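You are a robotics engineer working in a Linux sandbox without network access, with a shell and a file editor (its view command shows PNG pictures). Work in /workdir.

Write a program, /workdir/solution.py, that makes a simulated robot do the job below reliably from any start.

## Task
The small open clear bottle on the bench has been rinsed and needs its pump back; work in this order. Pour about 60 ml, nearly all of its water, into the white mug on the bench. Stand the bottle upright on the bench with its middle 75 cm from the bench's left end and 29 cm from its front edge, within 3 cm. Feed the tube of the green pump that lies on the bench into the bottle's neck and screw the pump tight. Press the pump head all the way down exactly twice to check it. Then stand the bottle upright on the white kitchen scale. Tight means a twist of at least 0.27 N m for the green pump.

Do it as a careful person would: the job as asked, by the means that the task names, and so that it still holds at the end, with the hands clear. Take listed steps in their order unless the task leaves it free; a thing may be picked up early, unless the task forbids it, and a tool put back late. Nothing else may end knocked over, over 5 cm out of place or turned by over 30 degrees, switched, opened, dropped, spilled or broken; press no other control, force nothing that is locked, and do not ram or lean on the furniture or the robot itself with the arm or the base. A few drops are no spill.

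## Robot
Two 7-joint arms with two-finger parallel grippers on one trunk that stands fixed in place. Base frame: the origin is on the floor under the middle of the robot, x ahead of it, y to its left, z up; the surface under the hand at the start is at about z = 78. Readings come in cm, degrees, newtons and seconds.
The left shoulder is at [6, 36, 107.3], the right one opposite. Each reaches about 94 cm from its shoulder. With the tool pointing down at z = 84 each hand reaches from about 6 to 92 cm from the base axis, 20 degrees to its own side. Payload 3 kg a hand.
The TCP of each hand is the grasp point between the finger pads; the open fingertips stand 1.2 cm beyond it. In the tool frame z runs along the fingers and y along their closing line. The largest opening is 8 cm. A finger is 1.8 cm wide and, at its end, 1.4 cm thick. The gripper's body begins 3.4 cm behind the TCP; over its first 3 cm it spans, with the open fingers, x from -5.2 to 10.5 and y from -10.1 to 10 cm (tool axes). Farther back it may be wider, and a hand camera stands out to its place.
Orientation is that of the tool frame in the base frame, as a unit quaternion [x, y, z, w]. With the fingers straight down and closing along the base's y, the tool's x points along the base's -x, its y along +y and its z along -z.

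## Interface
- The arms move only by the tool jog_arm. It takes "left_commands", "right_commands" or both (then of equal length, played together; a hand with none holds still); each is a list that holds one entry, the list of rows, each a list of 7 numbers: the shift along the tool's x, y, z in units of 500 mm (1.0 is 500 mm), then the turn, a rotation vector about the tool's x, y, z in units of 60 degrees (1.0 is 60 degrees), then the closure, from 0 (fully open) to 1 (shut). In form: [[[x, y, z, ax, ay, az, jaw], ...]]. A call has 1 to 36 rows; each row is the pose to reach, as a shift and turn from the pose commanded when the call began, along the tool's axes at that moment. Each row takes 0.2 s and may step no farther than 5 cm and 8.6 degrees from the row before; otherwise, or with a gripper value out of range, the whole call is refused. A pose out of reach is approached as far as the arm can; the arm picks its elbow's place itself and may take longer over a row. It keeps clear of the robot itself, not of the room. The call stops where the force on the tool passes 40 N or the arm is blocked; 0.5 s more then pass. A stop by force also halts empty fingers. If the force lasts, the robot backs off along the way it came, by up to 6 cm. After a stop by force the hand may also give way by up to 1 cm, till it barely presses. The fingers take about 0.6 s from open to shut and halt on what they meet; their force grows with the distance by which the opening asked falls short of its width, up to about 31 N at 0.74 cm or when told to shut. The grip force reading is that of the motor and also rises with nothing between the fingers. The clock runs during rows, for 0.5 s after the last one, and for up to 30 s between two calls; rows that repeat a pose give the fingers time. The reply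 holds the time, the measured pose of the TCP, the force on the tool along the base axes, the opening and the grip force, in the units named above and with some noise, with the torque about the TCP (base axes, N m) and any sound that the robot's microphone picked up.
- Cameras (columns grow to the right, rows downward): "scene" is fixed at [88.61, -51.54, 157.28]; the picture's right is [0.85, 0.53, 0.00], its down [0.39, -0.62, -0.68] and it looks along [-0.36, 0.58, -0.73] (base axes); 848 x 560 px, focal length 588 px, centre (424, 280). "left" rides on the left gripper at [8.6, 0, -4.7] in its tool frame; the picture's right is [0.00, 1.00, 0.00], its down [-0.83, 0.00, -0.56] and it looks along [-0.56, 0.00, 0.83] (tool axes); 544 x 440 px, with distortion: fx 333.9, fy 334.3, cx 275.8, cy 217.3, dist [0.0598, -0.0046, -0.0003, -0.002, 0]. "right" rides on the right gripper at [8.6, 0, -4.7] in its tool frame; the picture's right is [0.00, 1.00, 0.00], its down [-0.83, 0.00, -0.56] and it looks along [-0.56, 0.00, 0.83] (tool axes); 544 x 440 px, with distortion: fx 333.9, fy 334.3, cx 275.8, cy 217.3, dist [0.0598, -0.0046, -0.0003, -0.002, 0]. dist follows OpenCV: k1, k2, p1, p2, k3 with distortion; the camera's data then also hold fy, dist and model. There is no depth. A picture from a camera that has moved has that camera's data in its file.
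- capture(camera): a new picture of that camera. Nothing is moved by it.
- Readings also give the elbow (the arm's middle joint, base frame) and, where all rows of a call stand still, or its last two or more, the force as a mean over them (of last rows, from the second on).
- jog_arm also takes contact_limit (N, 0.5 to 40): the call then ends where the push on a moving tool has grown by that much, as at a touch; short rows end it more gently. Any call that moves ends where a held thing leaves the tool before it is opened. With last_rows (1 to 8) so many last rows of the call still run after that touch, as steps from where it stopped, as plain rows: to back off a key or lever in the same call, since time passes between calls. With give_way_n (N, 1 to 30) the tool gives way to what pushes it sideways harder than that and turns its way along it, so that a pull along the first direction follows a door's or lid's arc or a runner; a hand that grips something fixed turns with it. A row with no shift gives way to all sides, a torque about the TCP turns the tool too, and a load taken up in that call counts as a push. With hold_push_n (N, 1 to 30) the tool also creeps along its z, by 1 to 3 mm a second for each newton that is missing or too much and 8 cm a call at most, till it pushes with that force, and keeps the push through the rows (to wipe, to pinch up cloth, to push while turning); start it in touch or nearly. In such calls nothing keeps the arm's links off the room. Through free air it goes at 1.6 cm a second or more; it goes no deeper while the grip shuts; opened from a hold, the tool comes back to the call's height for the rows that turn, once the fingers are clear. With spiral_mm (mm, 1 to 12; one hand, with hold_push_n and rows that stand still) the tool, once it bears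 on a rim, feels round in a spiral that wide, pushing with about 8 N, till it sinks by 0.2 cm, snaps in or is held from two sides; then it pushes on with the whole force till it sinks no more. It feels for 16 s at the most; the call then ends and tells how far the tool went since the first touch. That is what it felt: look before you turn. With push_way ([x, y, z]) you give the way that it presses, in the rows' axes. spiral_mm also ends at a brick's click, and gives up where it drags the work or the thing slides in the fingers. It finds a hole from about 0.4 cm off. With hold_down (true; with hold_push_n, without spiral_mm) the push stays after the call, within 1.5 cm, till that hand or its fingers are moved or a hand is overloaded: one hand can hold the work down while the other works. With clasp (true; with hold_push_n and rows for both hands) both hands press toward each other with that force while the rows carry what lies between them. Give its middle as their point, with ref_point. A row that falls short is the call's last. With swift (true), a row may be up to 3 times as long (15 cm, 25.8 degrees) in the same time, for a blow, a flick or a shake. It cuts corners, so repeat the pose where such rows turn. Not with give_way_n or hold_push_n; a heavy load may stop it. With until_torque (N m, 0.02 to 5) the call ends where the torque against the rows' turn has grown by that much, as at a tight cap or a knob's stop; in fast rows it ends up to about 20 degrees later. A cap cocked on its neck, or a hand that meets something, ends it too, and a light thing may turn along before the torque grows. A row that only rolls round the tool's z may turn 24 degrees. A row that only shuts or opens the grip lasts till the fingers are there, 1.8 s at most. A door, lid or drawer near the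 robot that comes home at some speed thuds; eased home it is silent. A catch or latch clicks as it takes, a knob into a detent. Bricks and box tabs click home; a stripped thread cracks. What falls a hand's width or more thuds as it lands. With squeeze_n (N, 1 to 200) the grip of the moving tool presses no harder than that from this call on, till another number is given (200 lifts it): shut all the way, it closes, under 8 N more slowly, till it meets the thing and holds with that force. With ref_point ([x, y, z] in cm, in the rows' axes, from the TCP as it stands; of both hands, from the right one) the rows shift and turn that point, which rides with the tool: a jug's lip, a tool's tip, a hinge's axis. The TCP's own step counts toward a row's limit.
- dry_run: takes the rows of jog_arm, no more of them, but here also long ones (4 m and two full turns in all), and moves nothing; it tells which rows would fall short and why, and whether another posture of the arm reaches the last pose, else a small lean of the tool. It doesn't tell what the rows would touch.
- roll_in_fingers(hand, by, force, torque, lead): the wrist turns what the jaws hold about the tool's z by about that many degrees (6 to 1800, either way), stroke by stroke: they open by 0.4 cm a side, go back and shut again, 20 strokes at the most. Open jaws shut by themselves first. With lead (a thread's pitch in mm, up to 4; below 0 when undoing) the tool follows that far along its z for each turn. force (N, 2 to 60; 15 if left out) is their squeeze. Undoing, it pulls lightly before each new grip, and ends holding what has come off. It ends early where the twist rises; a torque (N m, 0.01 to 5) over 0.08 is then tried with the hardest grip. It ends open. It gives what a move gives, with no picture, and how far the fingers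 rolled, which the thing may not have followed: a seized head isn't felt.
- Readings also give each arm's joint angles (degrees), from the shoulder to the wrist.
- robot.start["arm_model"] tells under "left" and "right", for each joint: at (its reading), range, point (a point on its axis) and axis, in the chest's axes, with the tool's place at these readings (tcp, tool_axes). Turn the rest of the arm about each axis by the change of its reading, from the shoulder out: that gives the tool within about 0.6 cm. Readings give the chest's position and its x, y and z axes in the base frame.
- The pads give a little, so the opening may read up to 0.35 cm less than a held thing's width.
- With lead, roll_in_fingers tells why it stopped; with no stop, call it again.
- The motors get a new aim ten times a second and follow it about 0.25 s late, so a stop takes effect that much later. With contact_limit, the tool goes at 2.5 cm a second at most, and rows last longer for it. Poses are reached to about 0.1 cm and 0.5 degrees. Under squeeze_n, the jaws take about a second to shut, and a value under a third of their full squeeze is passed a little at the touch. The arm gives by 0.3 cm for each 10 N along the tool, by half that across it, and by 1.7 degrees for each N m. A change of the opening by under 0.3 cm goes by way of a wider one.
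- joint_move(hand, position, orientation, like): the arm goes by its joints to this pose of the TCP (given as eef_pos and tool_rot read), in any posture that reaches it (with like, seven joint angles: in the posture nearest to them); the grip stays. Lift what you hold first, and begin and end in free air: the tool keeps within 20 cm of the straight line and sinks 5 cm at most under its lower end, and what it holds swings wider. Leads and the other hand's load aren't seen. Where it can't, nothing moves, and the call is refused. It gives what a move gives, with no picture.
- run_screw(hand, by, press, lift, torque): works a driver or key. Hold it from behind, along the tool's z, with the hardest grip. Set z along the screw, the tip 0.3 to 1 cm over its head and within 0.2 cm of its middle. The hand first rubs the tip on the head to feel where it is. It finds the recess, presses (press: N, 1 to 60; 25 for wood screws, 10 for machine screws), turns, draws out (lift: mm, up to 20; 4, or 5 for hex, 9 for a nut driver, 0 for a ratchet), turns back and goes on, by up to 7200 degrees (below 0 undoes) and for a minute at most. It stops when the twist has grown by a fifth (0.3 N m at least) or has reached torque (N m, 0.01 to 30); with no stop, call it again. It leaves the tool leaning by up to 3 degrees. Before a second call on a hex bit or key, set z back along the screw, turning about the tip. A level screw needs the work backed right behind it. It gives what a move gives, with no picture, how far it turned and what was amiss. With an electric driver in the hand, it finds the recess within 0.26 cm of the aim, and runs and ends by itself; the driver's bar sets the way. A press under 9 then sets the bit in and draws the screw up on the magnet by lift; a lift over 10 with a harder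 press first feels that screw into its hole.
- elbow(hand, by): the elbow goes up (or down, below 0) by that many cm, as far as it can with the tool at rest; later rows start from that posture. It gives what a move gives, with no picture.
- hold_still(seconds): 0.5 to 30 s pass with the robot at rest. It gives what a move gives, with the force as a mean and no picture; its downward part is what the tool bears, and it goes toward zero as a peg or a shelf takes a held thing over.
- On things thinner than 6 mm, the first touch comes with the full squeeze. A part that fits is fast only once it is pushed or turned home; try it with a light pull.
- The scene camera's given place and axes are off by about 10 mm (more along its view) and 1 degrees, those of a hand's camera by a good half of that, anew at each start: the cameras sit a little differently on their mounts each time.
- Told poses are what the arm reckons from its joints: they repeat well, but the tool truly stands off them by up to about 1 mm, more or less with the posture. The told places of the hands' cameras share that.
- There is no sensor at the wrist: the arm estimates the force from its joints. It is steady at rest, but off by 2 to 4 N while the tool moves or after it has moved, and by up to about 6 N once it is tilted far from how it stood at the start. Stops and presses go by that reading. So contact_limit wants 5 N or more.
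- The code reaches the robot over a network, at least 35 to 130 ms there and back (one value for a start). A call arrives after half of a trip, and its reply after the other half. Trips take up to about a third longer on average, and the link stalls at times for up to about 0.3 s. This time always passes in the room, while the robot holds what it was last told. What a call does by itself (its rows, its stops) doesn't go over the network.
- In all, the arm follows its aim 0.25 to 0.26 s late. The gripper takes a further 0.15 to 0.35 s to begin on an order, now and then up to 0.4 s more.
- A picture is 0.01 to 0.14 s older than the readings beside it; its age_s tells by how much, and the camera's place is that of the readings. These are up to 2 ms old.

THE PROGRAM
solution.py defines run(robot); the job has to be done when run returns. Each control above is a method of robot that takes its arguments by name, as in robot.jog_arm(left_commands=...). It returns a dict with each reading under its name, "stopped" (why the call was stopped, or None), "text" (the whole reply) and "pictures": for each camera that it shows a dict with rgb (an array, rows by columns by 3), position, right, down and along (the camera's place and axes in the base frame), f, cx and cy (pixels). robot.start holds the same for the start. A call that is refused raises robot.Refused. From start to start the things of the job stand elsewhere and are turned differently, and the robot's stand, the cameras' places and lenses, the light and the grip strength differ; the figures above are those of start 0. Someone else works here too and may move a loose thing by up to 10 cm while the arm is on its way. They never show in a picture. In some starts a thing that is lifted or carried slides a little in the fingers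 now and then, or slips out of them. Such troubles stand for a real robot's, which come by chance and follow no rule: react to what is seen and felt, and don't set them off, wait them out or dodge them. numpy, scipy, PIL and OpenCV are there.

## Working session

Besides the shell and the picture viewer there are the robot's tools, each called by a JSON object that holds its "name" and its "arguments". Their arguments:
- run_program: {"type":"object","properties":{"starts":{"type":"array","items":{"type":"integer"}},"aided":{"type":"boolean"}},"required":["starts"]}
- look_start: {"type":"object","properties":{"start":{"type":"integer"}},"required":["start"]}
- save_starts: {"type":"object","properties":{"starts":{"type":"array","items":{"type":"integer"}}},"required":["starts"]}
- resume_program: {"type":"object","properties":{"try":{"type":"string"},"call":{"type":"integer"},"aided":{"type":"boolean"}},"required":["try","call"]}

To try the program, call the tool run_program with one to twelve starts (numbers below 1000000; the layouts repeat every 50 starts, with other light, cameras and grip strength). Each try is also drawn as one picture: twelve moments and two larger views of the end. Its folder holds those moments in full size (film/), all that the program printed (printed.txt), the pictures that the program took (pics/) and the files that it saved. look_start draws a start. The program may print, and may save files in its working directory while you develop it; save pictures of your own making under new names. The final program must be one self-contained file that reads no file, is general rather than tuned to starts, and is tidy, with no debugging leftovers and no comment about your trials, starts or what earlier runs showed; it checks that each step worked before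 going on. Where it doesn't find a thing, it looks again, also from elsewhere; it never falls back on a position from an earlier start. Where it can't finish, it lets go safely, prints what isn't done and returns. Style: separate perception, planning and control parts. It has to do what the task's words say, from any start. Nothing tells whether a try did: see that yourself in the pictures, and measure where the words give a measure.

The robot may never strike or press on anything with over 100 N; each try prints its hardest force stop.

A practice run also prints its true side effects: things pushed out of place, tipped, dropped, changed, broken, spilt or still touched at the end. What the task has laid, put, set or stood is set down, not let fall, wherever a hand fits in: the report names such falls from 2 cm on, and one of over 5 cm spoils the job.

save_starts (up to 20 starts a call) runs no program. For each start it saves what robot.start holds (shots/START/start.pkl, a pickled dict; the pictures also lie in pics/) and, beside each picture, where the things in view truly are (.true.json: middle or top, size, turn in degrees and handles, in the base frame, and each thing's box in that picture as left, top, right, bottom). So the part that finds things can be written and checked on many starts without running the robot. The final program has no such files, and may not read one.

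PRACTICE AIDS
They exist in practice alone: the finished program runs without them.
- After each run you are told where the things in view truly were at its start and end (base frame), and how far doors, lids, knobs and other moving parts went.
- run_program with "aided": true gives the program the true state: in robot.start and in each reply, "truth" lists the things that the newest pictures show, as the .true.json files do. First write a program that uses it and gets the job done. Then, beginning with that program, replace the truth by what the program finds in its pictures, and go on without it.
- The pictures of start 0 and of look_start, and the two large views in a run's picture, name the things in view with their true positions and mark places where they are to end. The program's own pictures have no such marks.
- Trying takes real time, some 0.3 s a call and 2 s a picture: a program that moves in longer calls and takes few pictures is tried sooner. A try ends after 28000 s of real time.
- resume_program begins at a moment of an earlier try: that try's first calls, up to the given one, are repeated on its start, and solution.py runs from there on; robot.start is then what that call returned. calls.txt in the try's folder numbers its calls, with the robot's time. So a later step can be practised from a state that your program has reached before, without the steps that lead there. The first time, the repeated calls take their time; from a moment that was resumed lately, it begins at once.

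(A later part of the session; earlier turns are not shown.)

```bash
cd /workdir && ls dev dev/parts runs && wc -l dev/parts/*.py dev/*.py && cat dev/doc.txt dev/parts/a_geom.py dev/parts/b_mount.py
```

```text
dev:
across.py
base.py
build.py
cam.py
doc.txt
e1.py
e2.py
e3.py
e4.py
e5.py
e6.py
e7.py
fake.py
kin.py
lib.py
mont.py
parts
pourk.py
pourk2.py
pourk3.py
pourk4.py
show.py
summ.py
wrap.py

dev/parts:
a_geom.py
b_mount.py
c_things.py
d_plan.py
e_control.py

runs:
003_start0
004_start0
005_start0
006_start0
007_start0
008_start0
009_start51
009_start52
009_start53
009_start54
009_start55
009_start56
009_start57
009_start58
009_start65
009_start71
009_start73
009_start77
010_start50
010_start51
010_start60
  212 dev/parts/a_geom.py
   38 dev/parts/b_mount.py
  302 dev/parts/c_things.py
  220 dev/parts/d_plan.py
  534 dev/parts/e_control.py
   12 dev/across.py
   60 dev/base.py
   11 dev/build.py
   27 dev/cam.py
   18 dev/e1.py
   37 dev/e2.py
   30 dev/e3.py
   27 dev/e4.py
   21 dev/e5.py
   32 dev/e6.py
   32 dev/e7.py
   46 dev/fake.py
   51 dev/kin.py
   55 dev/lib.py
   17 dev/mont.py
   30 dev/pourk.py
   16 dev/pourk2.py
   23 dev/pourk3.py
   29 dev/pourk4.py
   10 dev/show.py
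   15 dev/summ.py
   81 dev/wrap.py
 1986 total
"""Empties the clear bottle into the mug, screws its pump back on, tests the pump and stands the bottle on the scale.

Lengths are in cm and angles in degrees, in the base frame. A pose is (place of the TCP, matrix of the tool's axes).
"""
import itertools
from collections import namedtuple

import cv2
import numpy as np
from scipy.optimize import minimize
from scipy.spatial.transform import Rotation

X, Y, Z = np.eye(3)
BENCH_Z = 78.0


def unit(v):
    v = np.asarray(v, float)
    return v / np.linalg.norm(v, axis=-1, keepdims=True)


def turn(axis, degrees):
    return Rotation.from_rotvec(np.radians(degrees) * unit(axis)).as_matrix()


def heading(degrees):
    """Level unit vector(s) at these angles from the base's x."""
    a = np.radians(degrees)
    return np.stack([np.cos(a), np.sin(a), np.zeros_like(a)], -1)


def bearing(v):
    return float(np.degrees(np.arctan2(v[1], v[0])))


def wrap(degrees):
    return (degrees + 180) % 360 - 180


def at_height(place, z):
    return np.array([place[0], place[1], z], float)


def apart(a, b):
    """Distance of two places, seen from above."""
    return float(np.hypot(a[0] - b[0], a[1] - b[1]))


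def hand_frame(yaw, pitch):
    """Tool axes with the fingers toward yaw, pitched down, and the camera on top."""
    z = np.cos(np.radians(pitch)) * heading(yaw) - np.sin(np.radians(pitch)) * Z
    x = np.sin(np.radians(pitch)) * heading(yaw) + np.cos(np.radians(pitch)) * Z
    return np.column_stack([x, np.cross(z, x), z])


def sample(image, uv):
    """Bilinear samples of an image at pixel places; zero outside of it."""
    flat = np.nan_to_num(uv.reshape(-1, 2), nan=-9.0).clip(-9, 9999).astype(np.float32)
    count = len(flat)
    flat = np.pad(flat, ((0, -count % 1024), (0, 0))).reshape(-1, 1024, 2)
    values = cv2.remap(image, flat, None, cv2.INTER_LINEAR)
    return values.reshape((-1,) + image.shape[2:])[:count].reshape(uv.shape[:-1] + image.shape[2:])


def blur(image, sigma):
    return cv2.GaussianBlur(image.astype(np.float32), (0, 0), sigma)


def search(score, centre, span, step):
    """Best (parameters, score) on a grid; score takes an array with one candidate in each row."""
    axes = [c + s * np.arange(-round(w / s), round(w / s) + 1) for c, w, s in zip(centre, span, step)]
    grid = np.array(list(itertools.product(*axes)))
    values = np.concatenate([score(grid[i:i + 2000]) for i in range(0, len(grid), 2000)])
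    return grid[values.argmax()], float(values.max())


def refine(score, centre, step, rounds=4):
    """Climbs from centre in steps that halve each round."""
    best, step = np.array(centre, float), np.array(step, float)
    offsets = np.array(list(itertools.product((0, -1, 1), repeat=len(best))))
    for _ in range(rounds):
        for _ in range(6):
            values = score(best + offsets * step)
            best = best + offsets[values.argmax()] * step
            if values.argmax() == 0:
                break
        step = step / 2
    return best, float(values.max())


class View:
    """A picture and the camera model that maps the base frame into it."""

    def __init__(self, picture, mount=(0, 0, 0, 0), wood=None):
        axes = unit([picture["right"], picture["down"], picture["along"]])
        self.origin = np.array(picture["position"], float) + np.array(mount[:3]) @ axes
        self.axes = turn(Z, mount[3]).T @ axes
        self.focal = np.array([picture["f"], picture.get("fy", picture["f"])], float)
        self.centre = np.array([picture["cx"], picture["cy"]], float)
        self.distortion = np.array(picture.get("dist", np.zeros(5)), float)
        self.rgb = np.asarray(picture["rgb"], np.float32)
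        self.light = np.log(self.rgb.mean(2) + 6)
        red, green, blue = np.moveaxis(np.log(blur(self.rgb, 0.8) + 6), -1, 0)
        self.warmth = red - blue
        self.green = green - np.maximum(red, blue)
        self.wood, self.wood_light = wood or self.bench_colour()
        self.neutral = np.clip((self.wood - self.warmth) / 0.16 - 0.2, 0, 1) * (self.green < 0.2)
        self.free = np.ones(self.light.shape, np.float32)
        self._cache = {}

    def bench_colour(self):
        """Warmth (red over blue) and brightness of the bench's wood under this camera's colour cast."""
        uv = self.project(box(np.arange(44.0, 90), np.arange(-40.0, 40), (BENCH_Z,)))
        inside = sample(np.ones_like(self.light), uv) > 0.99
        if inside.sum() < 50:
            return float(np.median(self.warmth)), float(np.median(self.light))
        light, warmth = sample(self.light, uv)[inside], sample(self.warmth, uv)[inside]
        return float(np.percentile(warmth[light > np.percentile(light, 30)], 60)), float(np.percentile(light, 60))

    def pixels(self, local):
        """Pixel places of points given in the camera's axes."""
        depth = np.maximum(local[..., 2], 1e-3)
        x, y = (local[..., 0] / depth).clip(-2, 2), (local[..., 1] / depth).clip(-2, 2)
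        k1, k2, p1, p2, k3 = self.distortion
        r = x * x + y * y
        gain = 1 + r * (k1 + r * (k2 + r * k3))
        u = x * gain + 2 * p1 * x * y + p2 * (r + 2 * x * x)
        v = y * gain + 2 * p2 * x * y + p1 * (r + 2 * y * y)
        return np.stack([u, v], -1) * self.focal + self.centre

    def project(self, points):
        return self.pixels((points - self.origin) @ self.axes.T)

    def on_level(self, uv, z):
        """Where the rays through these pixels meet the level plane at height z."""
        matrix = np.array([[self.focal[0], 0, self.centre[0]], [0, self.focal[1], self.centre[1]], [0, 0, 1]])
        flat = cv2.undistortPoints(np.asarray(uv, float).reshape(-1, 1, 2), matrix, self.distortion).reshape(-1, 2)
        rays = np.c_[flat, np.ones(len(flat))] @ self.axes
        return self.origin + rays * ((z - self.origin[2]) / rays[:, 2:])

    def hide(self, solid):
        """Marks what lies behind a convex solid (its corners, base frame) as unseen."""
        corners = np.round(self.project(solid)).astype(np.int32)
        cv2.fillConvexPoly(self.free, cv2.convexHull(corners), 0)

    def read(self, image, points):
        """An image's values where these points show."""
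        return sample(image, self.project(points))

    def pixels_per_cm(self, point):
        return self.focal[0] / np.linalg.norm(point - self.origin)

    def slope(self, sigma):
        """Gradient of the log brightness, in steps per blur width."""
        if ("slope", sigma) not in self._cache:
            smooth = blur(self.light, sigma)
            self._cache["slope", sigma] = np.dstack(np.gradient(smooth)[::-1]) * np.float32(2.5 * sigma)
        return self._cache["slope", sigma]

    def lines(self, sigma):
        """Direction (as a doubled angle) and clearness of edges of either sign, spread by sigma."""
        sigma = max(round(sigma * 2) / 2, 0.5)
        if ("lines", sigma) not in self._cache:
            gx, gy = np.moveaxis(self.slope(1.0), -1, 0)
            tensor = blur(np.dstack([gx * gx - gy * gy, 2 * gx * gy, gx * gx + gy * gy]), 0.8)
            grain = 6 * np.percentile(tensor[..., 2], 40) + 0.002
            self._cache["lines", sigma] = blur(tensor[..., :2] / (tensor[..., 2:] + grain), sigma)
        return self._cache["lines", sigma]

    def follows(self, segments, sigma):
        """How well edges run along each segment (1 is best, 0 is chance), and whether it is in sight."""
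        uv = self.project(segments)
        middle, normal = across(uv[..., 0, :], uv[..., 1, :])
        nx, ny = normal[..., 0], normal[..., 1]
        field = sample(self.lines(sigma), middle)
        return field[..., 0] * (nx * nx - ny * ny) + field[..., 1] * 2 * nx * ny, sample(self.free, middle)


def across(uv_a, uv_b):
    """Middles and unit normals of short picture segments."""
    along = uv_b - uv_a
    along = along / (np.linalg.norm(along, axis=-1, keepdims=True) + 1e-9)
    return (uv_a + uv_b) / 2, np.stack([along[..., 1], -along[..., 0]], -1)


def ring(radius, z, count=36, start=0, end=360):
    """Segments along a level circle about the z axis."""
    points = radius * heading(np.linspace(start, end, count + 1)) + z * Z
    return np.stack([points[:-1], points[1:]], 1)


def box(xs, ys, zs):
    return np.array(list(itertools.product(xs, ys, zs)), float)


def seen_mean(values, seen, least):
    """Mean of the values that are in sight; with fewer than `least` of them it fades out."""
    return (values * seen).sum(-1) / np.maximum(seen.sum(-1), least)


def places(xy, z=BENCH_Z):
    return np.c_[xy[:, :2], np.full(len(xy), z)]


def peaks(score, centre, reach, step, count, gap):
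    """The best few (x, y) of a score, at least gap apart, in a square about centre."""
    offsets = np.arange(-reach, reach + step / 2, step)
    grid = np.array(centre[:2]) + np.array(list(itertools.product(offsets, offsets)))
    values = np.concatenate([score(grid[i:i + 2000]) for i in range(0, len(grid), 2000)])
    found = []
    for _ in range(count):
        if values.max() == -np.inf:
            break
        found.append(grid[values.argmax()])
        values[np.linalg.norm(grid - found[-1], axis=1) < gap] = -np.inf
    return found


def pad_outline(opening):
    """Segments (tool axes) along the finger pads' outline as the hand camera sees it, dark side in."""
    half, side, tip, round_, back = opening / 2, 0.86, 1.2, 0.46, -0.53
    corner = [(round_ * (1 - np.sin(a)) - side, half, tip - round_ * (1 - np.cos(a)))
              for a in np.radians([0, 20, 40, 60, 80])]
    lines = [[(0.665, half + d, 1.117) for d in np.linspace(0.8, 0.1, 8)],
             corner + [(-side, half, 0.62)],
             [(-side, half, back + d) for d in np.linspace(0.6, 0.1, 4)],
             [(-side, half + d, back) for d in np.linspace(0.1, 0.7, 4)]]
    segments = np.array([pair for line in lines for pair in zip(line[:-1], line[1:])])
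    return np.concatenate([segments, segments[:, ::-1] * [1, -1, 1]])


def find_mount(shots):
    """Shift (camera axes) and roll of a hand camera on its mount, from (picture, tool pose, opening) shots."""
    seen = []
    for picture, (tcp, axes), opening in shots:
        view = View(picture)
        seen.append((view, (tcp + pad_outline(opening) @ axes.T - view.origin) @ view.axes.T))

    def fit(sigma):
        def score(mounts):
            cos, sin = (f(np.radians(mounts[:, 3]))[:, None, None] for f in (np.cos, np.sin))
            total = 0
            for view, pads in seen:
                x, y, z = np.moveaxis(pads - mounts[:, None, None, :3], -1, 0)
                uv = view.pixels(np.stack([cos * x + sin * y, cos * y - sin * x, z], -1))
                middle, normal = across(uv[:, :, 0], uv[:, :, 1])
                step = -(sample(view.slope(sigma), middle) * normal).sum(-1)
                total = total + (step / (np.abs(step) + 1)).mean(1)
            return total / len(seen)
        return score

    mount, _ = search(fit(4), [0, 0, 0, 0], [1.4, 1.4, 2.4, 0], [0.14, 0.14, 0.3, 1])
    mount, _ = refine(fit(2.5), mount, [0.08, 0.08, 0.12, 0.5], 2)
    return refine(fit(1.2), mount, [0.03, 0.03, 0.05, 0.3], 3)
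```

```bash
cd /workdir && cat dev/parts/c_things.py
```

```text
def hide_fingers(view, tool, opening):
    tcp, axes = tool
    for side in (1, -1):
        tip = box((-0.95, 0.95), side * (opening / 2 + np.array([-0.02, 1.5])), (-0.6, 1.25))
        root = box((-1.2, 1.2), side * (opening / 2 + np.array([0.7, 3.2])), (-2.4,))
        view.hide(tcp + np.vstack([tip, root]) @ axes.T)


def find_bench_corner(view):
    """Front left corner of the bench and the direction from its front edge inward, or None."""
    red, warmth = blur(np.log(view.rgb[..., 0] + 6), 0.7), blur(view.warmth, 1.0)

    def edge(points, inward):
        """A step up in red or in warmth across each line of points, with wood behind it."""
        inner, outer = view.project(points + 0.4 * inward), view.project(points - 0.4 * inward)
        rise = np.maximum(sample(red, inner) - sample(red, outer), 2 * (sample(warmth, inner) - sample(warmth, outer)))
        wood = np.min([view.read(warmth, points + d * inward) for d in (0.8, 2.5, 5)], 0) > view.wood - 0.1
        return seen_mean(np.tanh(rise / 0.25) * wood, sample(view.free, inner) * sample(view.free, outer),
                         0.6 * points.shape[1])

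    below = at_height(view.origin, BENCH_Z)

    def front(lines):
        inward = heading(lines[:, 1])[:, None]
        along = np.cross(Z, inward) * np.linspace(-25, 20, 46)[:, None]
        return edge(below + lines[:, :1, None] * X + along, inward)

    (ahead, angle), front_fit = search(front, [-10, 0], [25, 6], [0.2, 0.5])
    start, inward = below + ahead * X, heading(angle)
    leftward = np.cross(Z, inward)
    (aside,), end_fit = search(
        lambda offsets: edge(start + offsets[:, :, None] * leftward + np.arange(1.0, 21)[:, None] * inward, -leftward),
        [20], [30], [0.2])
    return (start + aside * leftward, angle) if min(front_fit, end_fit) > 0.65 else None


BOTTLE_PROFILE = np.array([(0.4, 2.45, 1.9), (2.5, 2.45, 1.9), (4.6, 2.45, 1.9), (6.7, 2.45, 1.9), (8.8, 2.45, 1.9),
                           (9.5, 2.25, 1.8), (11.1, 1.25, 1.2), (11.6, 1.17, 1.17), (12.7, 1.17, 1.17)])
MOUTH_Z, MOUTH_RADIUS = 12.78, 1.15


def bottle_outline(eye, poses):
    """Segments along the outline of standing bottles (rows of x, y, yaw) as seen from eye, and which exist."""
    feet, major = places(poses), heading(poses[:, 2])
    frames = np.stack([major, np.cross(Z, major), np.broadcast_to(Z, major.shape)], 1)
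    ex, ey, ez = np.einsum("nij,nj->in", frames, eye - feet)[..., None]
    share = np.array([0, 1, 1, 2, 2, 3]) / 3
    low, high = BOTTLE_PROFILE[:-1, None], BOTTLE_PROFILE[1:, None]
    z, a, b = (low + (high - low) * share[:, None]).reshape(-1, 3).T
    dz, da, db = np.repeat((high - low)[:, 0], len(share), 0).T
    grazing = (a * b - (z - ez) * (da * b + a * db) / (2 * dz)) / (np.hypot(b * ex, a * ey) + 1e-6)
    segments, exists = [], []
    for side in (1, -1):
        angle = np.arctan2(a * ey, b * ex) + side * np.arccos(grazing.clip(-1, 1))
        points = np.stack([a * np.cos(angle), b * np.sin(angle), np.broadcast_to(z, angle.shape)], -1)
        segments.append(points.reshape(len(poses), -1, 2, 3))
        exists.append((np.abs(grazing) < 0.9).reshape(len(poses), -1, 2).all(-1))
    steep = np.hypot(ex, ey) < 0.45 * ez
    for shape, shows in ((ring(MOUTH_RADIUS, MOUTH_Z, 12), np.ones_like(steep)),
                         (ring(1, 8.8, 32) * [2.42, 1.87, 1], steep)):
        segments.append(np.broadcast_to(shape, (len(poses),) + shape.shape))
        exists.append(np.repeat(shows, len(shape), 1))
    return feet[:, None, None] + np.concatenate(segments, 1) @ frames[:, None], np.concatenate(exists, 1)


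def fit_bottle(view, near, reach):
    """A standing bottle's (x, y, yaw) by its outline, and how well that fits."""
    def fit(spread):
        def score(poses):
            segments, exists = bottle_outline(view.origin, poses)
            values, seen = view.follows(segments, spread * view.pixels_per_cm(at_height(near, 85)))
            return seen_mean(values, seen * exists, 0.85 * exists.sum(1))
        return score

    pose, _ = search(fit(0.2), [near[0], near[1], 0], [reach, reach, 60], [0.3, 0.3, 60])
    pose, _ = refine(fit(0.12), pose, [0.15, 0.15, 30], 2)
    return refine(fit(0.04), pose, [0.08, 0.08, 10], 2)


def find_bottle(view, near, reach, allowed):
    """The bottle from above: a greyish patch on the wood with the bottle's outline, and the fit."""
    size = view.pixels_per_cm(at_height(near, 83))
    patch = blur(view.neutral, 0.7 * size) - 1.5 * blur(view.neutral, 3.5 * size)
    patch -= 1.5 * np.maximum(blur(view.light, 0.5 * size) - view.wood_light, 0)

    def grey(xy):
        axis = places(xy)[:, None] + np.array([1.0, 3, 5, 7])[:, None] * Z
        return np.where(allowed(xy), seen_mean(view.read(patch, axis), view.read(view.free, axis), 4), -np.inf)

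    fits = [fit_bottle(view, xy, 1.5) for xy in peaks(grey, near, reach, 0.7, 5, 4)]
    return max(((pose, fit + grey(pose[None])[0]) for pose, fit in fits), key=lambda f: f[1], default=(None, 0))


def find_mouth(view, expected, axes, span):
    """Middle of the bottle's mouth from close by, searched within span along the bottle's axes, and the fit."""
    eye = bearing((view.origin - expected) @ axes)
    shape = np.concatenate([ring(MOUTH_RADIUS, 0, 48), ring(1.05, 0.02, 16, eye - 100, eye + 100),
                            ring(1.06, -1.53, 8, eye + 135, eye + 225), ring(1.29, -1.32, 12, eye - 70, eye + 70)])

    def fit(sigma):
        return lambda shifts: seen_mean(*view.follows(expected + (shifts[:, None, None] + shape) @ axes.T, sigma), 60)

    shift, _ = search(fit(4), [0, 0, 0], span, [0.08, 0.08, 0.08])
    shift, _ = refine(fit(2), shift, [0.06, 0.04, 0.04], 2)
    shift, quality = refine(fit(1), shift, [0.03, 0.02, 0.02], 3)
    return expected + axes @ shift, quality


MUG_RADIUS, MUG_TOP = 3.9, 87.5


def find_mug(view, near, reach, allowed, share=0.85):
    """Middle of the mug's rim, a thin white ring of which at least that share is in sight, and the fit."""
    edges = np.concatenate([ring(MUG_RADIUS, 0, 24), ring(MUG_RADIUS - 0.42, 0, 24)])
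    spokes = heading(np.arange(0, 360, 15.0))
    size = view.pixels_per_cm(at_height(near, MUG_TOP))

    def fit(spread):
        def score(xy):
            middles = places(xy, MUG_TOP)[:, None]
            inner, top, outer = (view.project(middles + (MUG_RADIUS + d) * spokes) for d in (-0.9, -0.2, 0.5))
            ridge = sample(view.light, top) - (sample(view.light, inner) + sample(view.light, outer)) / 2
            white = seen_mean(np.clip(ridge / 0.3, -1, 1), sample(view.free, top), share * len(spokes))
            round_ = seen_mean(*view.follows(middles[:, None] + edges, spread * size), share * len(edges))
            return np.where(allowed(xy), (round_ + white) / 2, -np.inf)
        return score

    fits = [refine(fit(0.06), xy, [0.2, 0.2], 3) for xy in peaks(fit(0.25), near, reach, 0.4, 5, 3)]
    return max(fits, key=lambda f: f[1], default=(None, 0))


SCALE_HALF, SCALE_TOP = np.array([11.0, 8.5, 0]), 79.8


def find_scale(view, near, reach, share=0.85):
    """The white scale's (x, y, yaw), with yaw pointing away from its keys, and the fit."""
    along = np.linspace(-0.8, 0.8, 9)
    border = np.array([(s, t, 0) for s in (1, -1) for t in along] + [(t, s, 0) for s in (1, -1) for t in along])
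    outward = np.where(np.abs(border) == 1, border, 0)

    def laid(poses, shape):
        x = heading(poses[:, 2])[:, None]
        return places(poses, SCALE_TOP)[:, None] + shape[:, :1] * x + shape[:, 1:2] * np.cross(Z, x)

    def fit(margin):
        def score(poses):
            inner, outer = (view.project(laid(poses, border * SCALE_HALF + d * outward)) for d in (-margin, margin))
            step = np.tanh((sample(view.light, inner) - sample(view.light, outer)) / 0.3)
            return seen_mean(step * np.minimum(4 * sample(view.neutral, inner) + 0.3, 1),
                             sample(view.free, inner) * sample(view.free, outer), share * len(border))
        return score

    pose, _ = search(fit(1.5), [near[0], near[1], 0], [reach, reach, 90], [1.5, 1.5, 10])
    pose, _ = refine(fit(0.8), pose, [1, 1, 5], 2)
    pose, quality = refine(fit(0.3), pose, [0.3, 0.3, 1.5], 2)
    keys = box(np.arange(-9.5, -6.9, 0.3), np.arange(-6.5, 6.6, 0.3), (0,))
    dark = (view.light - blur(view.light, 8) < -0.3) * view.free
    here, opposite = (view.read(dark, laid(pose[None], end * keys)).sum() for end in (1, -1))
    return pose + [0, 0, 180 * (opposite > here)], quality


def disc(radius, z, x=0.0):
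    return radius * heading(np.arange(0, 360, 15.0)) + [x, 0, z]


COLLAR_RADIUS, COLLAR_FOOT, HEAD_TOP, TUBE_TIP, STROKE = 1.39, -0.73, 3.88, -11.8, 1.1
COLLAR_Z = MOUTH_Z - 0.4


def pump_parts():
    """Convex parts (corners, green or not) of the pump: origin in the collar, z toward the head, x along the spout."""
    return [(np.vstack([disc(COLLAR_RADIUS, COLLAR_FOOT), disc(COLLAR_RADIUS, 0.62), disc(1.27, 0.73)]), True),
            (np.vstack([disc(0.89, 0.73), disc(0.89, 0.92)]), False),
            (np.vstack([disc(0.3, 0.92), disc(0.3, 2.36)]), False),
            (np.vstack([disc(0.6, 2.36), disc(0.6, 3.3)]), True),
            (np.vstack([disc(0.8, 3.25), disc(0.95, 3.52), disc(0.77, HEAD_TOP),
                        disc(0.38, 3.27, 2.6), disc(0.38, 3.6, 2.6)]), True)]


def fit_pump(view, pose_of, starts, steps):
    """Fits the pump's green silhouette; pose_of turns parameters into (origin, axes). Gives them and the overlap."""
    parts, steps = pump_parts(), np.array(steps)
    origin, axes = pose_of(starts[0])
    uv = view.project(origin + box((-3.6, 3.6), (-3.6, 3.6), (-2, 5)) @ axes.T)
    u0, v0 = np.maximum(uv.min(0), 0).astype(int)
    u1, v1 = np.maximum(uv.max(0), 0).astype(int)
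    free = view.free[v0:v1, u0:u1]
    green = np.clip((view.green[v0:v1, u0:u1] - 0.22) / 0.3, 0, 1) * free
    if green.sum() < 20:
        return np.array(starts[0], float), 0.0

    def overlap(parameters):
        origin, axes = pose_of(parameters)
        eye = (view.origin - origin) @ axes[:, 2]
        drawn = np.zeros(free.shape, np.uint8)
        for corners, is_green in sorted(parts, key=lambda part: -abs(part[0][:, 2].mean() - eye)):
            outline = np.round((view.project(origin + corners @ axes.T) - [u0, v0]) * 16).astype(np.int32)
            cv2.fillConvexPoly(drawn, cv2.convexHull(outline), 255 * is_green, cv2.LINE_AA, 4)
        drawn = drawn * free / 255
        both = (drawn * green).sum()
        return float(both / (drawn.sum() + green.sum() - both))

    best = np.array(max(starts, key=overlap), float)
    simplex = np.vstack([np.zeros(len(best)), np.eye(len(best))])
    for scale in (1.0, 0.4):
        result = minimize(lambda move: -overlap(best + move * steps), simplex[0], method="Nelder-Mead",
                          options={"initial_simplex": scale * simplex, "xatol": 0.02, "fatol": 1e-4, "maxfev": 250})
        best = best + result.x * steps
    return best, -result.fun


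def lying_pump(parameters):
    """Pose of a pump on the bench from (x, y, direction of the head, roll of the spout from straight up)."""
    x, y, yaw, roll = parameters
    spout = turn(heading(yaw), roll) @ Z
    return np.array([x, y, BENCH_Z + 1.4]), np.column_stack([spout, np.cross(heading(yaw), spout), heading(yaw)])


def green_patches(view, near, reach, z):
    """Middles, taken to be at height z, of the strongly green patches that are about as large as the pump."""
    green = (view.green > 0.4) & (view.free > 0)
    gap = int(1.8 * view.pixels_per_cm(at_height(near, z))) + 1
    count, labels = cv2.connectedComponents(cv2.dilate(green.astype(np.uint8), np.ones((gap, gap), np.uint8)))
    for label in range(1, count):
        rows, columns = np.nonzero((labels == label) & green)
        if len(rows) >= 25:
            spots = view.on_level(np.c_[columns, rows], z)
            if apart(spots.mean(0), near) < reach and 0.8 < np.linalg.norm(spots.std(0)) < 4.5:
                yield spots.mean(0)


def find_pump(view, near, reach):
    """Parameters of the pump lying on the bench, and the fit."""
    fits = [fit_pump(view, lying_pump, [(*(middle - 1.3 * heading(yaw))[:2], yaw, roll)
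                                        for yaw in range(0, 360, 15) for roll in (-112, 112)], [0.4, 0.4, 10, 20])
            for middle in green_patches(view, near, reach, BENCH_Z + 1.4)]
    return max(fits, key=lambda f: f[1], default=(None, 0))


def find_collar(view, expected, axes):
    """Middle of the pump's collar from close by, by its sides and its lower edge, and the fit; axes are the pump's."""
    eye = (view.origin - expected) @ axes
    half = np.degrees(np.arccos(COLLAR_RADIUS / np.hypot(*eye[:2])))
    first, last = bearing(eye) - half, bearing(eye) + half
    heights = np.linspace(-0.62, 0.5, 15)[:, None] * Z
    line = np.vstack([COLLAR_RADIUS * heading(first) + heights[::-1],
                      (COLLAR_RADIUS - 0.02) * heading(np.linspace(first, last, 21)) + COLLAR_FOOT * Z,
                      COLLAR_RADIUS * heading(last) + heights])
    shape = np.stack([line[:-1], line[1:]], 1)
    green = np.maximum(view.rgb[..., 1] - np.maximum(view.rgb[..., 0], view.rgb[..., 2]), 0)
    green = np.minimum(green / max(np.percentile(green, 97), 30), 1)

    def fit(width):
        image = blur(green, 0.6 * width)

        def score(shifts):
            uv = view.project(expected + (shifts[:, None, None] + shape) @ axes.T)
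            middle, normal = across(uv[:, :, 0], uv[:, :, 1])
            inner, outer = middle + width * normal, middle - width * normal
            return seen_mean(np.tanh(2 * (sample(image, inner) - sample(image, outer))),
                             sample(view.free, inner) * sample(view.free, outer), 30)
        return score

    shift, _ = search(fit(7), [0, 0, 0], [0.9, 0.9, 1.2], [0.1, 0.1, 0.1])
    shift, _ = refine(fit(3), shift, [0.06, 0.06, 0.06], 2)
    shift, quality = refine(fit(1.8), shift, [0.03, 0.03, 0.03], 3)
    return expected + axes @ shift, quality


def find_capped_bottle(view, near, reach):
    """Foot of the bottle, on the bench or on the scale, by the pump that stands on it, and the fit."""
    fits = []
    for ground in (BENCH_Z, SCALE_TOP):
        for middle in green_patches(view, near, reach, ground + COLLAR_Z + 1.6):
            place, fit = fit_pump(view, lambda p: (at_height(p, ground + COLLAR_Z), turn(Z, p[2])),
                                  [(*(middle - 0.4 * heading(yaw))[:2], yaw) for yaw in range(0, 360, 30)],
                                  [0.4, 0.4, 20])
            fits.append((at_height(place, ground), fit))
    return max(fits, key=lambda f: f[1], default=(None, 0))


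def held_pump(parameters):
    """Pose of the pump in the tool's axes from (x, z of the collar, pitch of its axis, roll of the spout)."""
    x, z, pitch, roll = parameters
    return np.array([x, 0, z]), hand_frame(0, pitch).T @ turn(Z, roll)


def find_held_pump(view, tool, expected):
    """Parameters of the pump between the fingers, and the fit."""
    def pose_of(parameters):
        origin, axes = held_pump(parameters)
        return tool[0] + tool[1] @ origin, tool[1] @ axes

    starts = [expected + np.array([x, z, 0, roll]) for x in (0, -0.6) for z in (0, 0.5) for roll in range(0, 360, 30)]
    return fit_pump(view, pose_of, starts, [0.2, 0.15, 3, 10])


SURE = {"bottle": 0.7, "outline": 0.33, "mouth": 0.28, "collar": 0.55, "mug": 0.72, "near mug": 0.55, "scale": 0.6,
        "pump": 0.72, "held pump": 0.55}
SEARCHED = {"bottle": 30, "mug": 42, "scale": 36, "pump": 45}
```

```bash
cd /workdir && cat dev/parts/d_plan.py
```

```text
SIDES = {"left": 1, "right": -1}
CAMERA = np.array([8.6, 0, -4.7])
PAD_MIDDLE = 0.3
PUMP_PITCH = 14
THREAD_LEAD, THREAD_DEPTH = 0.33, 0.5
CARRY_Z, CLEAR_Z = 96.0, 104.0

Grip = namedtuple("Grip", "yaw pitch height lead")
Solid = namedtuple("Solid", "middle yaw half radius top")


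def filled(xs, ys, zs, step=1.5):
    return box(*(np.linspace(low, high, int((high - low) / step) + 2) for low, high in (xs, ys, zs)))


HAND_POINTS = np.vstack([
    filled((-1, 1), (-5.4, 5.4), (-3.4, 1.2)), filled((-2.3, 2.3), (-10.1, 10.1), (-6, -3.4)),
    filled((-3.2, 3.2), (-10.1, 10.1), (-10, -6)), filled((-5.2, -2), (-2.3, 2.3), (-8, -3.4)),
    filled((7, 10.5), (-1.5, 1.5), (-7, -3.4)), *(disc(5.5, z) for z in range(-26, -10, 3))])


def distances(points, solid):
    """How far points are outside an upright solid with a rounded footprint."""
    local = ((points - at_height(solid.middle, 0)) @ turn(Z, solid.yaw))[:, :2]
    aside = np.linalg.norm(np.maximum(np.abs(local) - solid.half, 0), axis=1) - solid.radius
    above = points[:, 2] - solid.top
    return np.hypot(np.maximum(aside, 0), np.maximum(above, 0)) + np.minimum(np.maximum(aside, above), 0)


def clearance(poses, solids):
    """Least distance of the hand, along the way through these poses, from the solids."""
    points = np.vstack([tcp + HAND_POINTS @ axes.T for tcp, axes in interpolated(poses[0], poses, 2, 10)])
    return min((distances(points, solid).min() for solid in solids), default=np.inf)


def solids_of(known):
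    """The room that the known things take up."""
    shapes = {"mug": lambda mug: Solid(mug, 0, 0, MUG_RADIUS, MUG_TOP),
              "scale": lambda scale: Solid(scale, scale[2], SCALE_HALF[:2], 0, SCALE_TOP + 0.4),
              "pump": lambda pump: Solid(pump[:2] - 4 * heading(pump[2])[:2], pump[2], (6.5, 0), 2.5, BENCH_Z + 3),
              "bottle": lambda foot: Solid(foot, 0, 0, 2.5, foot[2] + MOUTH_Z)}
    return {name: shapes[name](place) for name, place in known.items()}


def handle_ring(mug):
    """The ring that the mug's handle may be anywhere in."""
    return Solid(mug, 0, 0, 7.8, MUG_TOP - 1)


def shoulder(side):
    return np.array([6.0, 36.0 * SIDES[side], 107.3])


def seen_from_shoulder(side, place):
    return bearing(at_height(place, 0) - shoulder(side))


def goal_on_bench(corner, inward):
    return corner + 29 * heading(inward) - 75 * heading(inward + 90)


def camera_pose(eye, yaw, pitch):
    """Tool pose that puts the hand's camera at eye; it looks straight down at a pitch of 56."""
    axes = hand_frame(yaw, pitch)
    return np.asarray(eye, float) - axes @ CAMERA, axes


def park_pose(side):
    return np.array([50.0, 42.0 * SIDES[side], 118.0]), hand_frame(180, 90)


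def corner_poses():
    return [camera_pose(eye, 180, 58) for eye in ((45, 45, 130), (45, 60, 132), (35, 50, 136), (55, 32, 132))]


def survey_poses(goal):
    """Hands and poses to look over the work from, the likeliest first."""
    stands = (("left", -5, 14, 74), ("right", -5, -20, 78), ("right", -2, -16, 94), ("left", -2, 12, 92),
              ("left", -8, 2, 62), ("left", -2, 26, 80), ("right", -8, -6, 62), ("right", -2, -32, 80))
    return [(side, camera_pose(at_height(goal, 128) + (x, y, 0), 180, pitch)) for side, x, y, pitch in stands]


def way_out(side, tcp, axes):
    """Poses that draw a low hand back and up, and turn a level one's fingers down."""
    pitch, yaw = np.degrees(np.arctan2(-axes[2, 2], axes[2, 0])), bearing(np.cross(Z, axes[:, 1]))
    poses = []
    if pitch < 45 and tcp[2] < CLEAR_Z - 4:
        tcp = tcp - 8 * heading(yaw) + Z
        poses.append((tcp, axes))
    if tcp[2] < CLEAR_Z - 1:
        tcp = at_height(tcp, CLEAR_Z)
        poses.append((tcp, axes))
    if pitch < 45:
        poses.append((tcp, hand_frame(yaw + 35 * np.sign(wrap(yaw - seen_from_shoulder(side, tcp))), 56)))
    return poses


def pour_grips(side, place):
    """Backhand grips, which leave the wrist room to tip the bottle."""
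    sign = SIDES[side]
    return [Grip(seen_from_shoulder(side, place) + sign * (58 + more), 8, 6.5, sign)
            for more in (0, 10, -10, 20, -20, 30, 40)]


def hold_grips(side, place):
    """Low, level forehand grips, which leave the other hand room at the neck."""
    return [Grip(-SIDES[side] * yaw, 0, 6.2, -SIDES[side]) for yaw in (60, 50, 70, 42, 80, 90)]


def by_room(grips, foot, known):
    """The grips that keep the hand off the other things, those with ample room first."""
    solids = [solid for name, solid in solids_of(known).items() if name != "bottle"]
    handles = [handle_ring(known["mug"])] if "mug" in known else []
    free = [grip for grip in grips if clearance(grip_approach(foot, grip), solids) > 0.2]
    return sorted(free, key=lambda grip: -min(clearance(grip_approach(foot, grip), handles), 0.8))


def grip_pose(foot, grip, back=0.0, up=0.0):
    return foot + (grip.height + up) * Z - (PAD_MIDDLE + back) * heading(grip.yaw), hand_frame(grip.yaw, grip.pitch)


def grip_approach(foot, grip):
    """Poses from looking down on the bottle, by way of looking at its side, to the grip."""
    between = grip_pose(foot, grip, 12, 9)[0], hand_frame(grip.yaw + 12 * grip.lead, 30)
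    return [camera_pose(foot + 30 * Z, grip.yaw + 35 * grip.lead, 56), between,
            grip_pose(foot, grip, 9, 1.5), grip_pose(foot, grip)]


def carried_to(foot, grip, mouth):
    """Tool pose that has the held bottle, with its mouth there in the tool's axes, upright on foot."""
    axes = hand_frame(grip.yaw, grip.pitch)
    return foot + MOUTH_Z * Z - axes @ mouth, axes


POUR_STYLES = ((40, 56, 64), (34, 58, 70), (28, 62, 76), (48, 62, 76), (20, 65, 80))


def pour_pose(side, grip, mouth, mug, style, tilt):
    """Tool pose with the bottle tipped by tilt and its lip over the mug; the hand stays above the handle."""
    sign, (outward, spin, last_spin) = SIDES[side], style
    upright = hand_frame(0, grip.pitch)
    axes = turn(Y, tilt) @ turn(Z, sign * np.interp(tilt, (85, 115), (spin, last_spin))) @ upright
    axes = turn(Z, seen_from_shoulder(side, mug) + sign * outward - bearing(axes[:, 2])) @ axes
    along = axes @ upright.T @ Z
    height = np.interp(tilt, (30, 50, 70, 90, 115), (12.5, 10, 7, 4.8, 3)) + 0.08 * (spin - 56)
    lip = at_height(mug, MUG_TOP + height) - 1.3 * unit(along * (1, 1, 0))
    return lip - MOUTH_RADIUS * unit(along * along[2] - Z) - axes @ mouth, axes


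def mug_lookout(side, grip, mouth, mug, style):
    """A pose on the way to pouring from which the mug shows beside the held bottle."""
    axes = pour_pose(side, grip, mouth, mug, style, 25)[1]
    return at_height(mug, MUG_TOP) - axes @ (CAMERA + (-12.5, 11 * SIDES[side], 16.5)), axes


def pump_approach(pump):
    """Poses from looking down on the lying pump to gripping its collar, the camera on the head's side."""
    collar, axes = lying_pump(pump)[0], hand_frame(pump[2], 90 + PUMP_PITCH)
    at = collar + 0.25 * Z
    return [camera_pose(collar + 30 * Z + 8 * heading(pump[2]), pump[2], 74),
            (at + 13 * Z + 3 * heading(pump[2]), axes), (at + 4 * Z, axes), (at, axes)]


def pump_upright(collar, yaw, held):
    """Tool pose that has the held pump upright with its collar there."""
    axes = hand_frame(yaw, held[2])
    return collar - axes @ held_pump(held)[0], axes


def pump_waiting(goal):
    """Poses that swing the lifted pump upright, off to the right of the bottle."""
    tcp = at_height(goal, CLEAR_Z) + (-3, -23, 0)
    return [(tcp, hand_frame(100, 70)), (tcp, hand_frame(70, PUMP_PITCH))]


def stroke_yaws(collar, hold):
    """First and last yaw of a screwing stroke: within the right arm's reach and clear of the left hand."""
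    ahead = seen_from_shoulder("right", collar)
    return min(ahead + 96, hold.yaw + 190), max(ahead + 21, hold.yaw + 110)


def collar_pose(collar, yaw, back=0.0):
    return collar - (0.25 + back) * heading(yaw), hand_frame(yaw, PUMP_PITCH)


def press_pose(collar, above):
    """The shut fingers upright, their tips that far above the pump's head."""
    return collar + (HEAD_TOP + 1.2 + above) * Z, hand_frame(140, 90)


def pan_of(scale):
    return at_height(scale, SCALE_TOP) + 1.8 * heading(scale[2])


def scale_lookout(scale):
    """A place for the right camera from which the scale shows beside the left hand."""
    return camera_pose(at_height(scale, 119) - (4, 30, 0), 250, 92)


def swung(pose, pivot, degrees, drop):
    """The pose turned about the upright through pivot, and lowered."""
    rotation = turn(Z, degrees)
    return pivot + rotation @ (pose[0] - pivot) - drop * Z, rotation @ pose[1]


def interpolated(start, poses, step, angle):
    """Poses along straight lines through the given ones, no farther apart than step and angle."""
    dense = []
    for (p0, r0), (p1, r1) in zip([start] + list(poses), poses):
        rotation = Rotation.from_matrix(r0.T @ r1).as_rotvec()
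        count = int(np.ceil(max(np.linalg.norm(p1 - p0) / step, np.degrees(np.linalg.norm(rotation)) / angle, 1)))
        dense += [(p0 + (p1 - p0) * share, r0 @ Rotation.from_rotvec(rotation * share).as_matrix())
                  for share in np.arange(1, count + 1) / count]
    return dense


def angle_between(a, b):
    return float(np.degrees(Rotation.from_matrix(a.T @ b).magnitude()))
```

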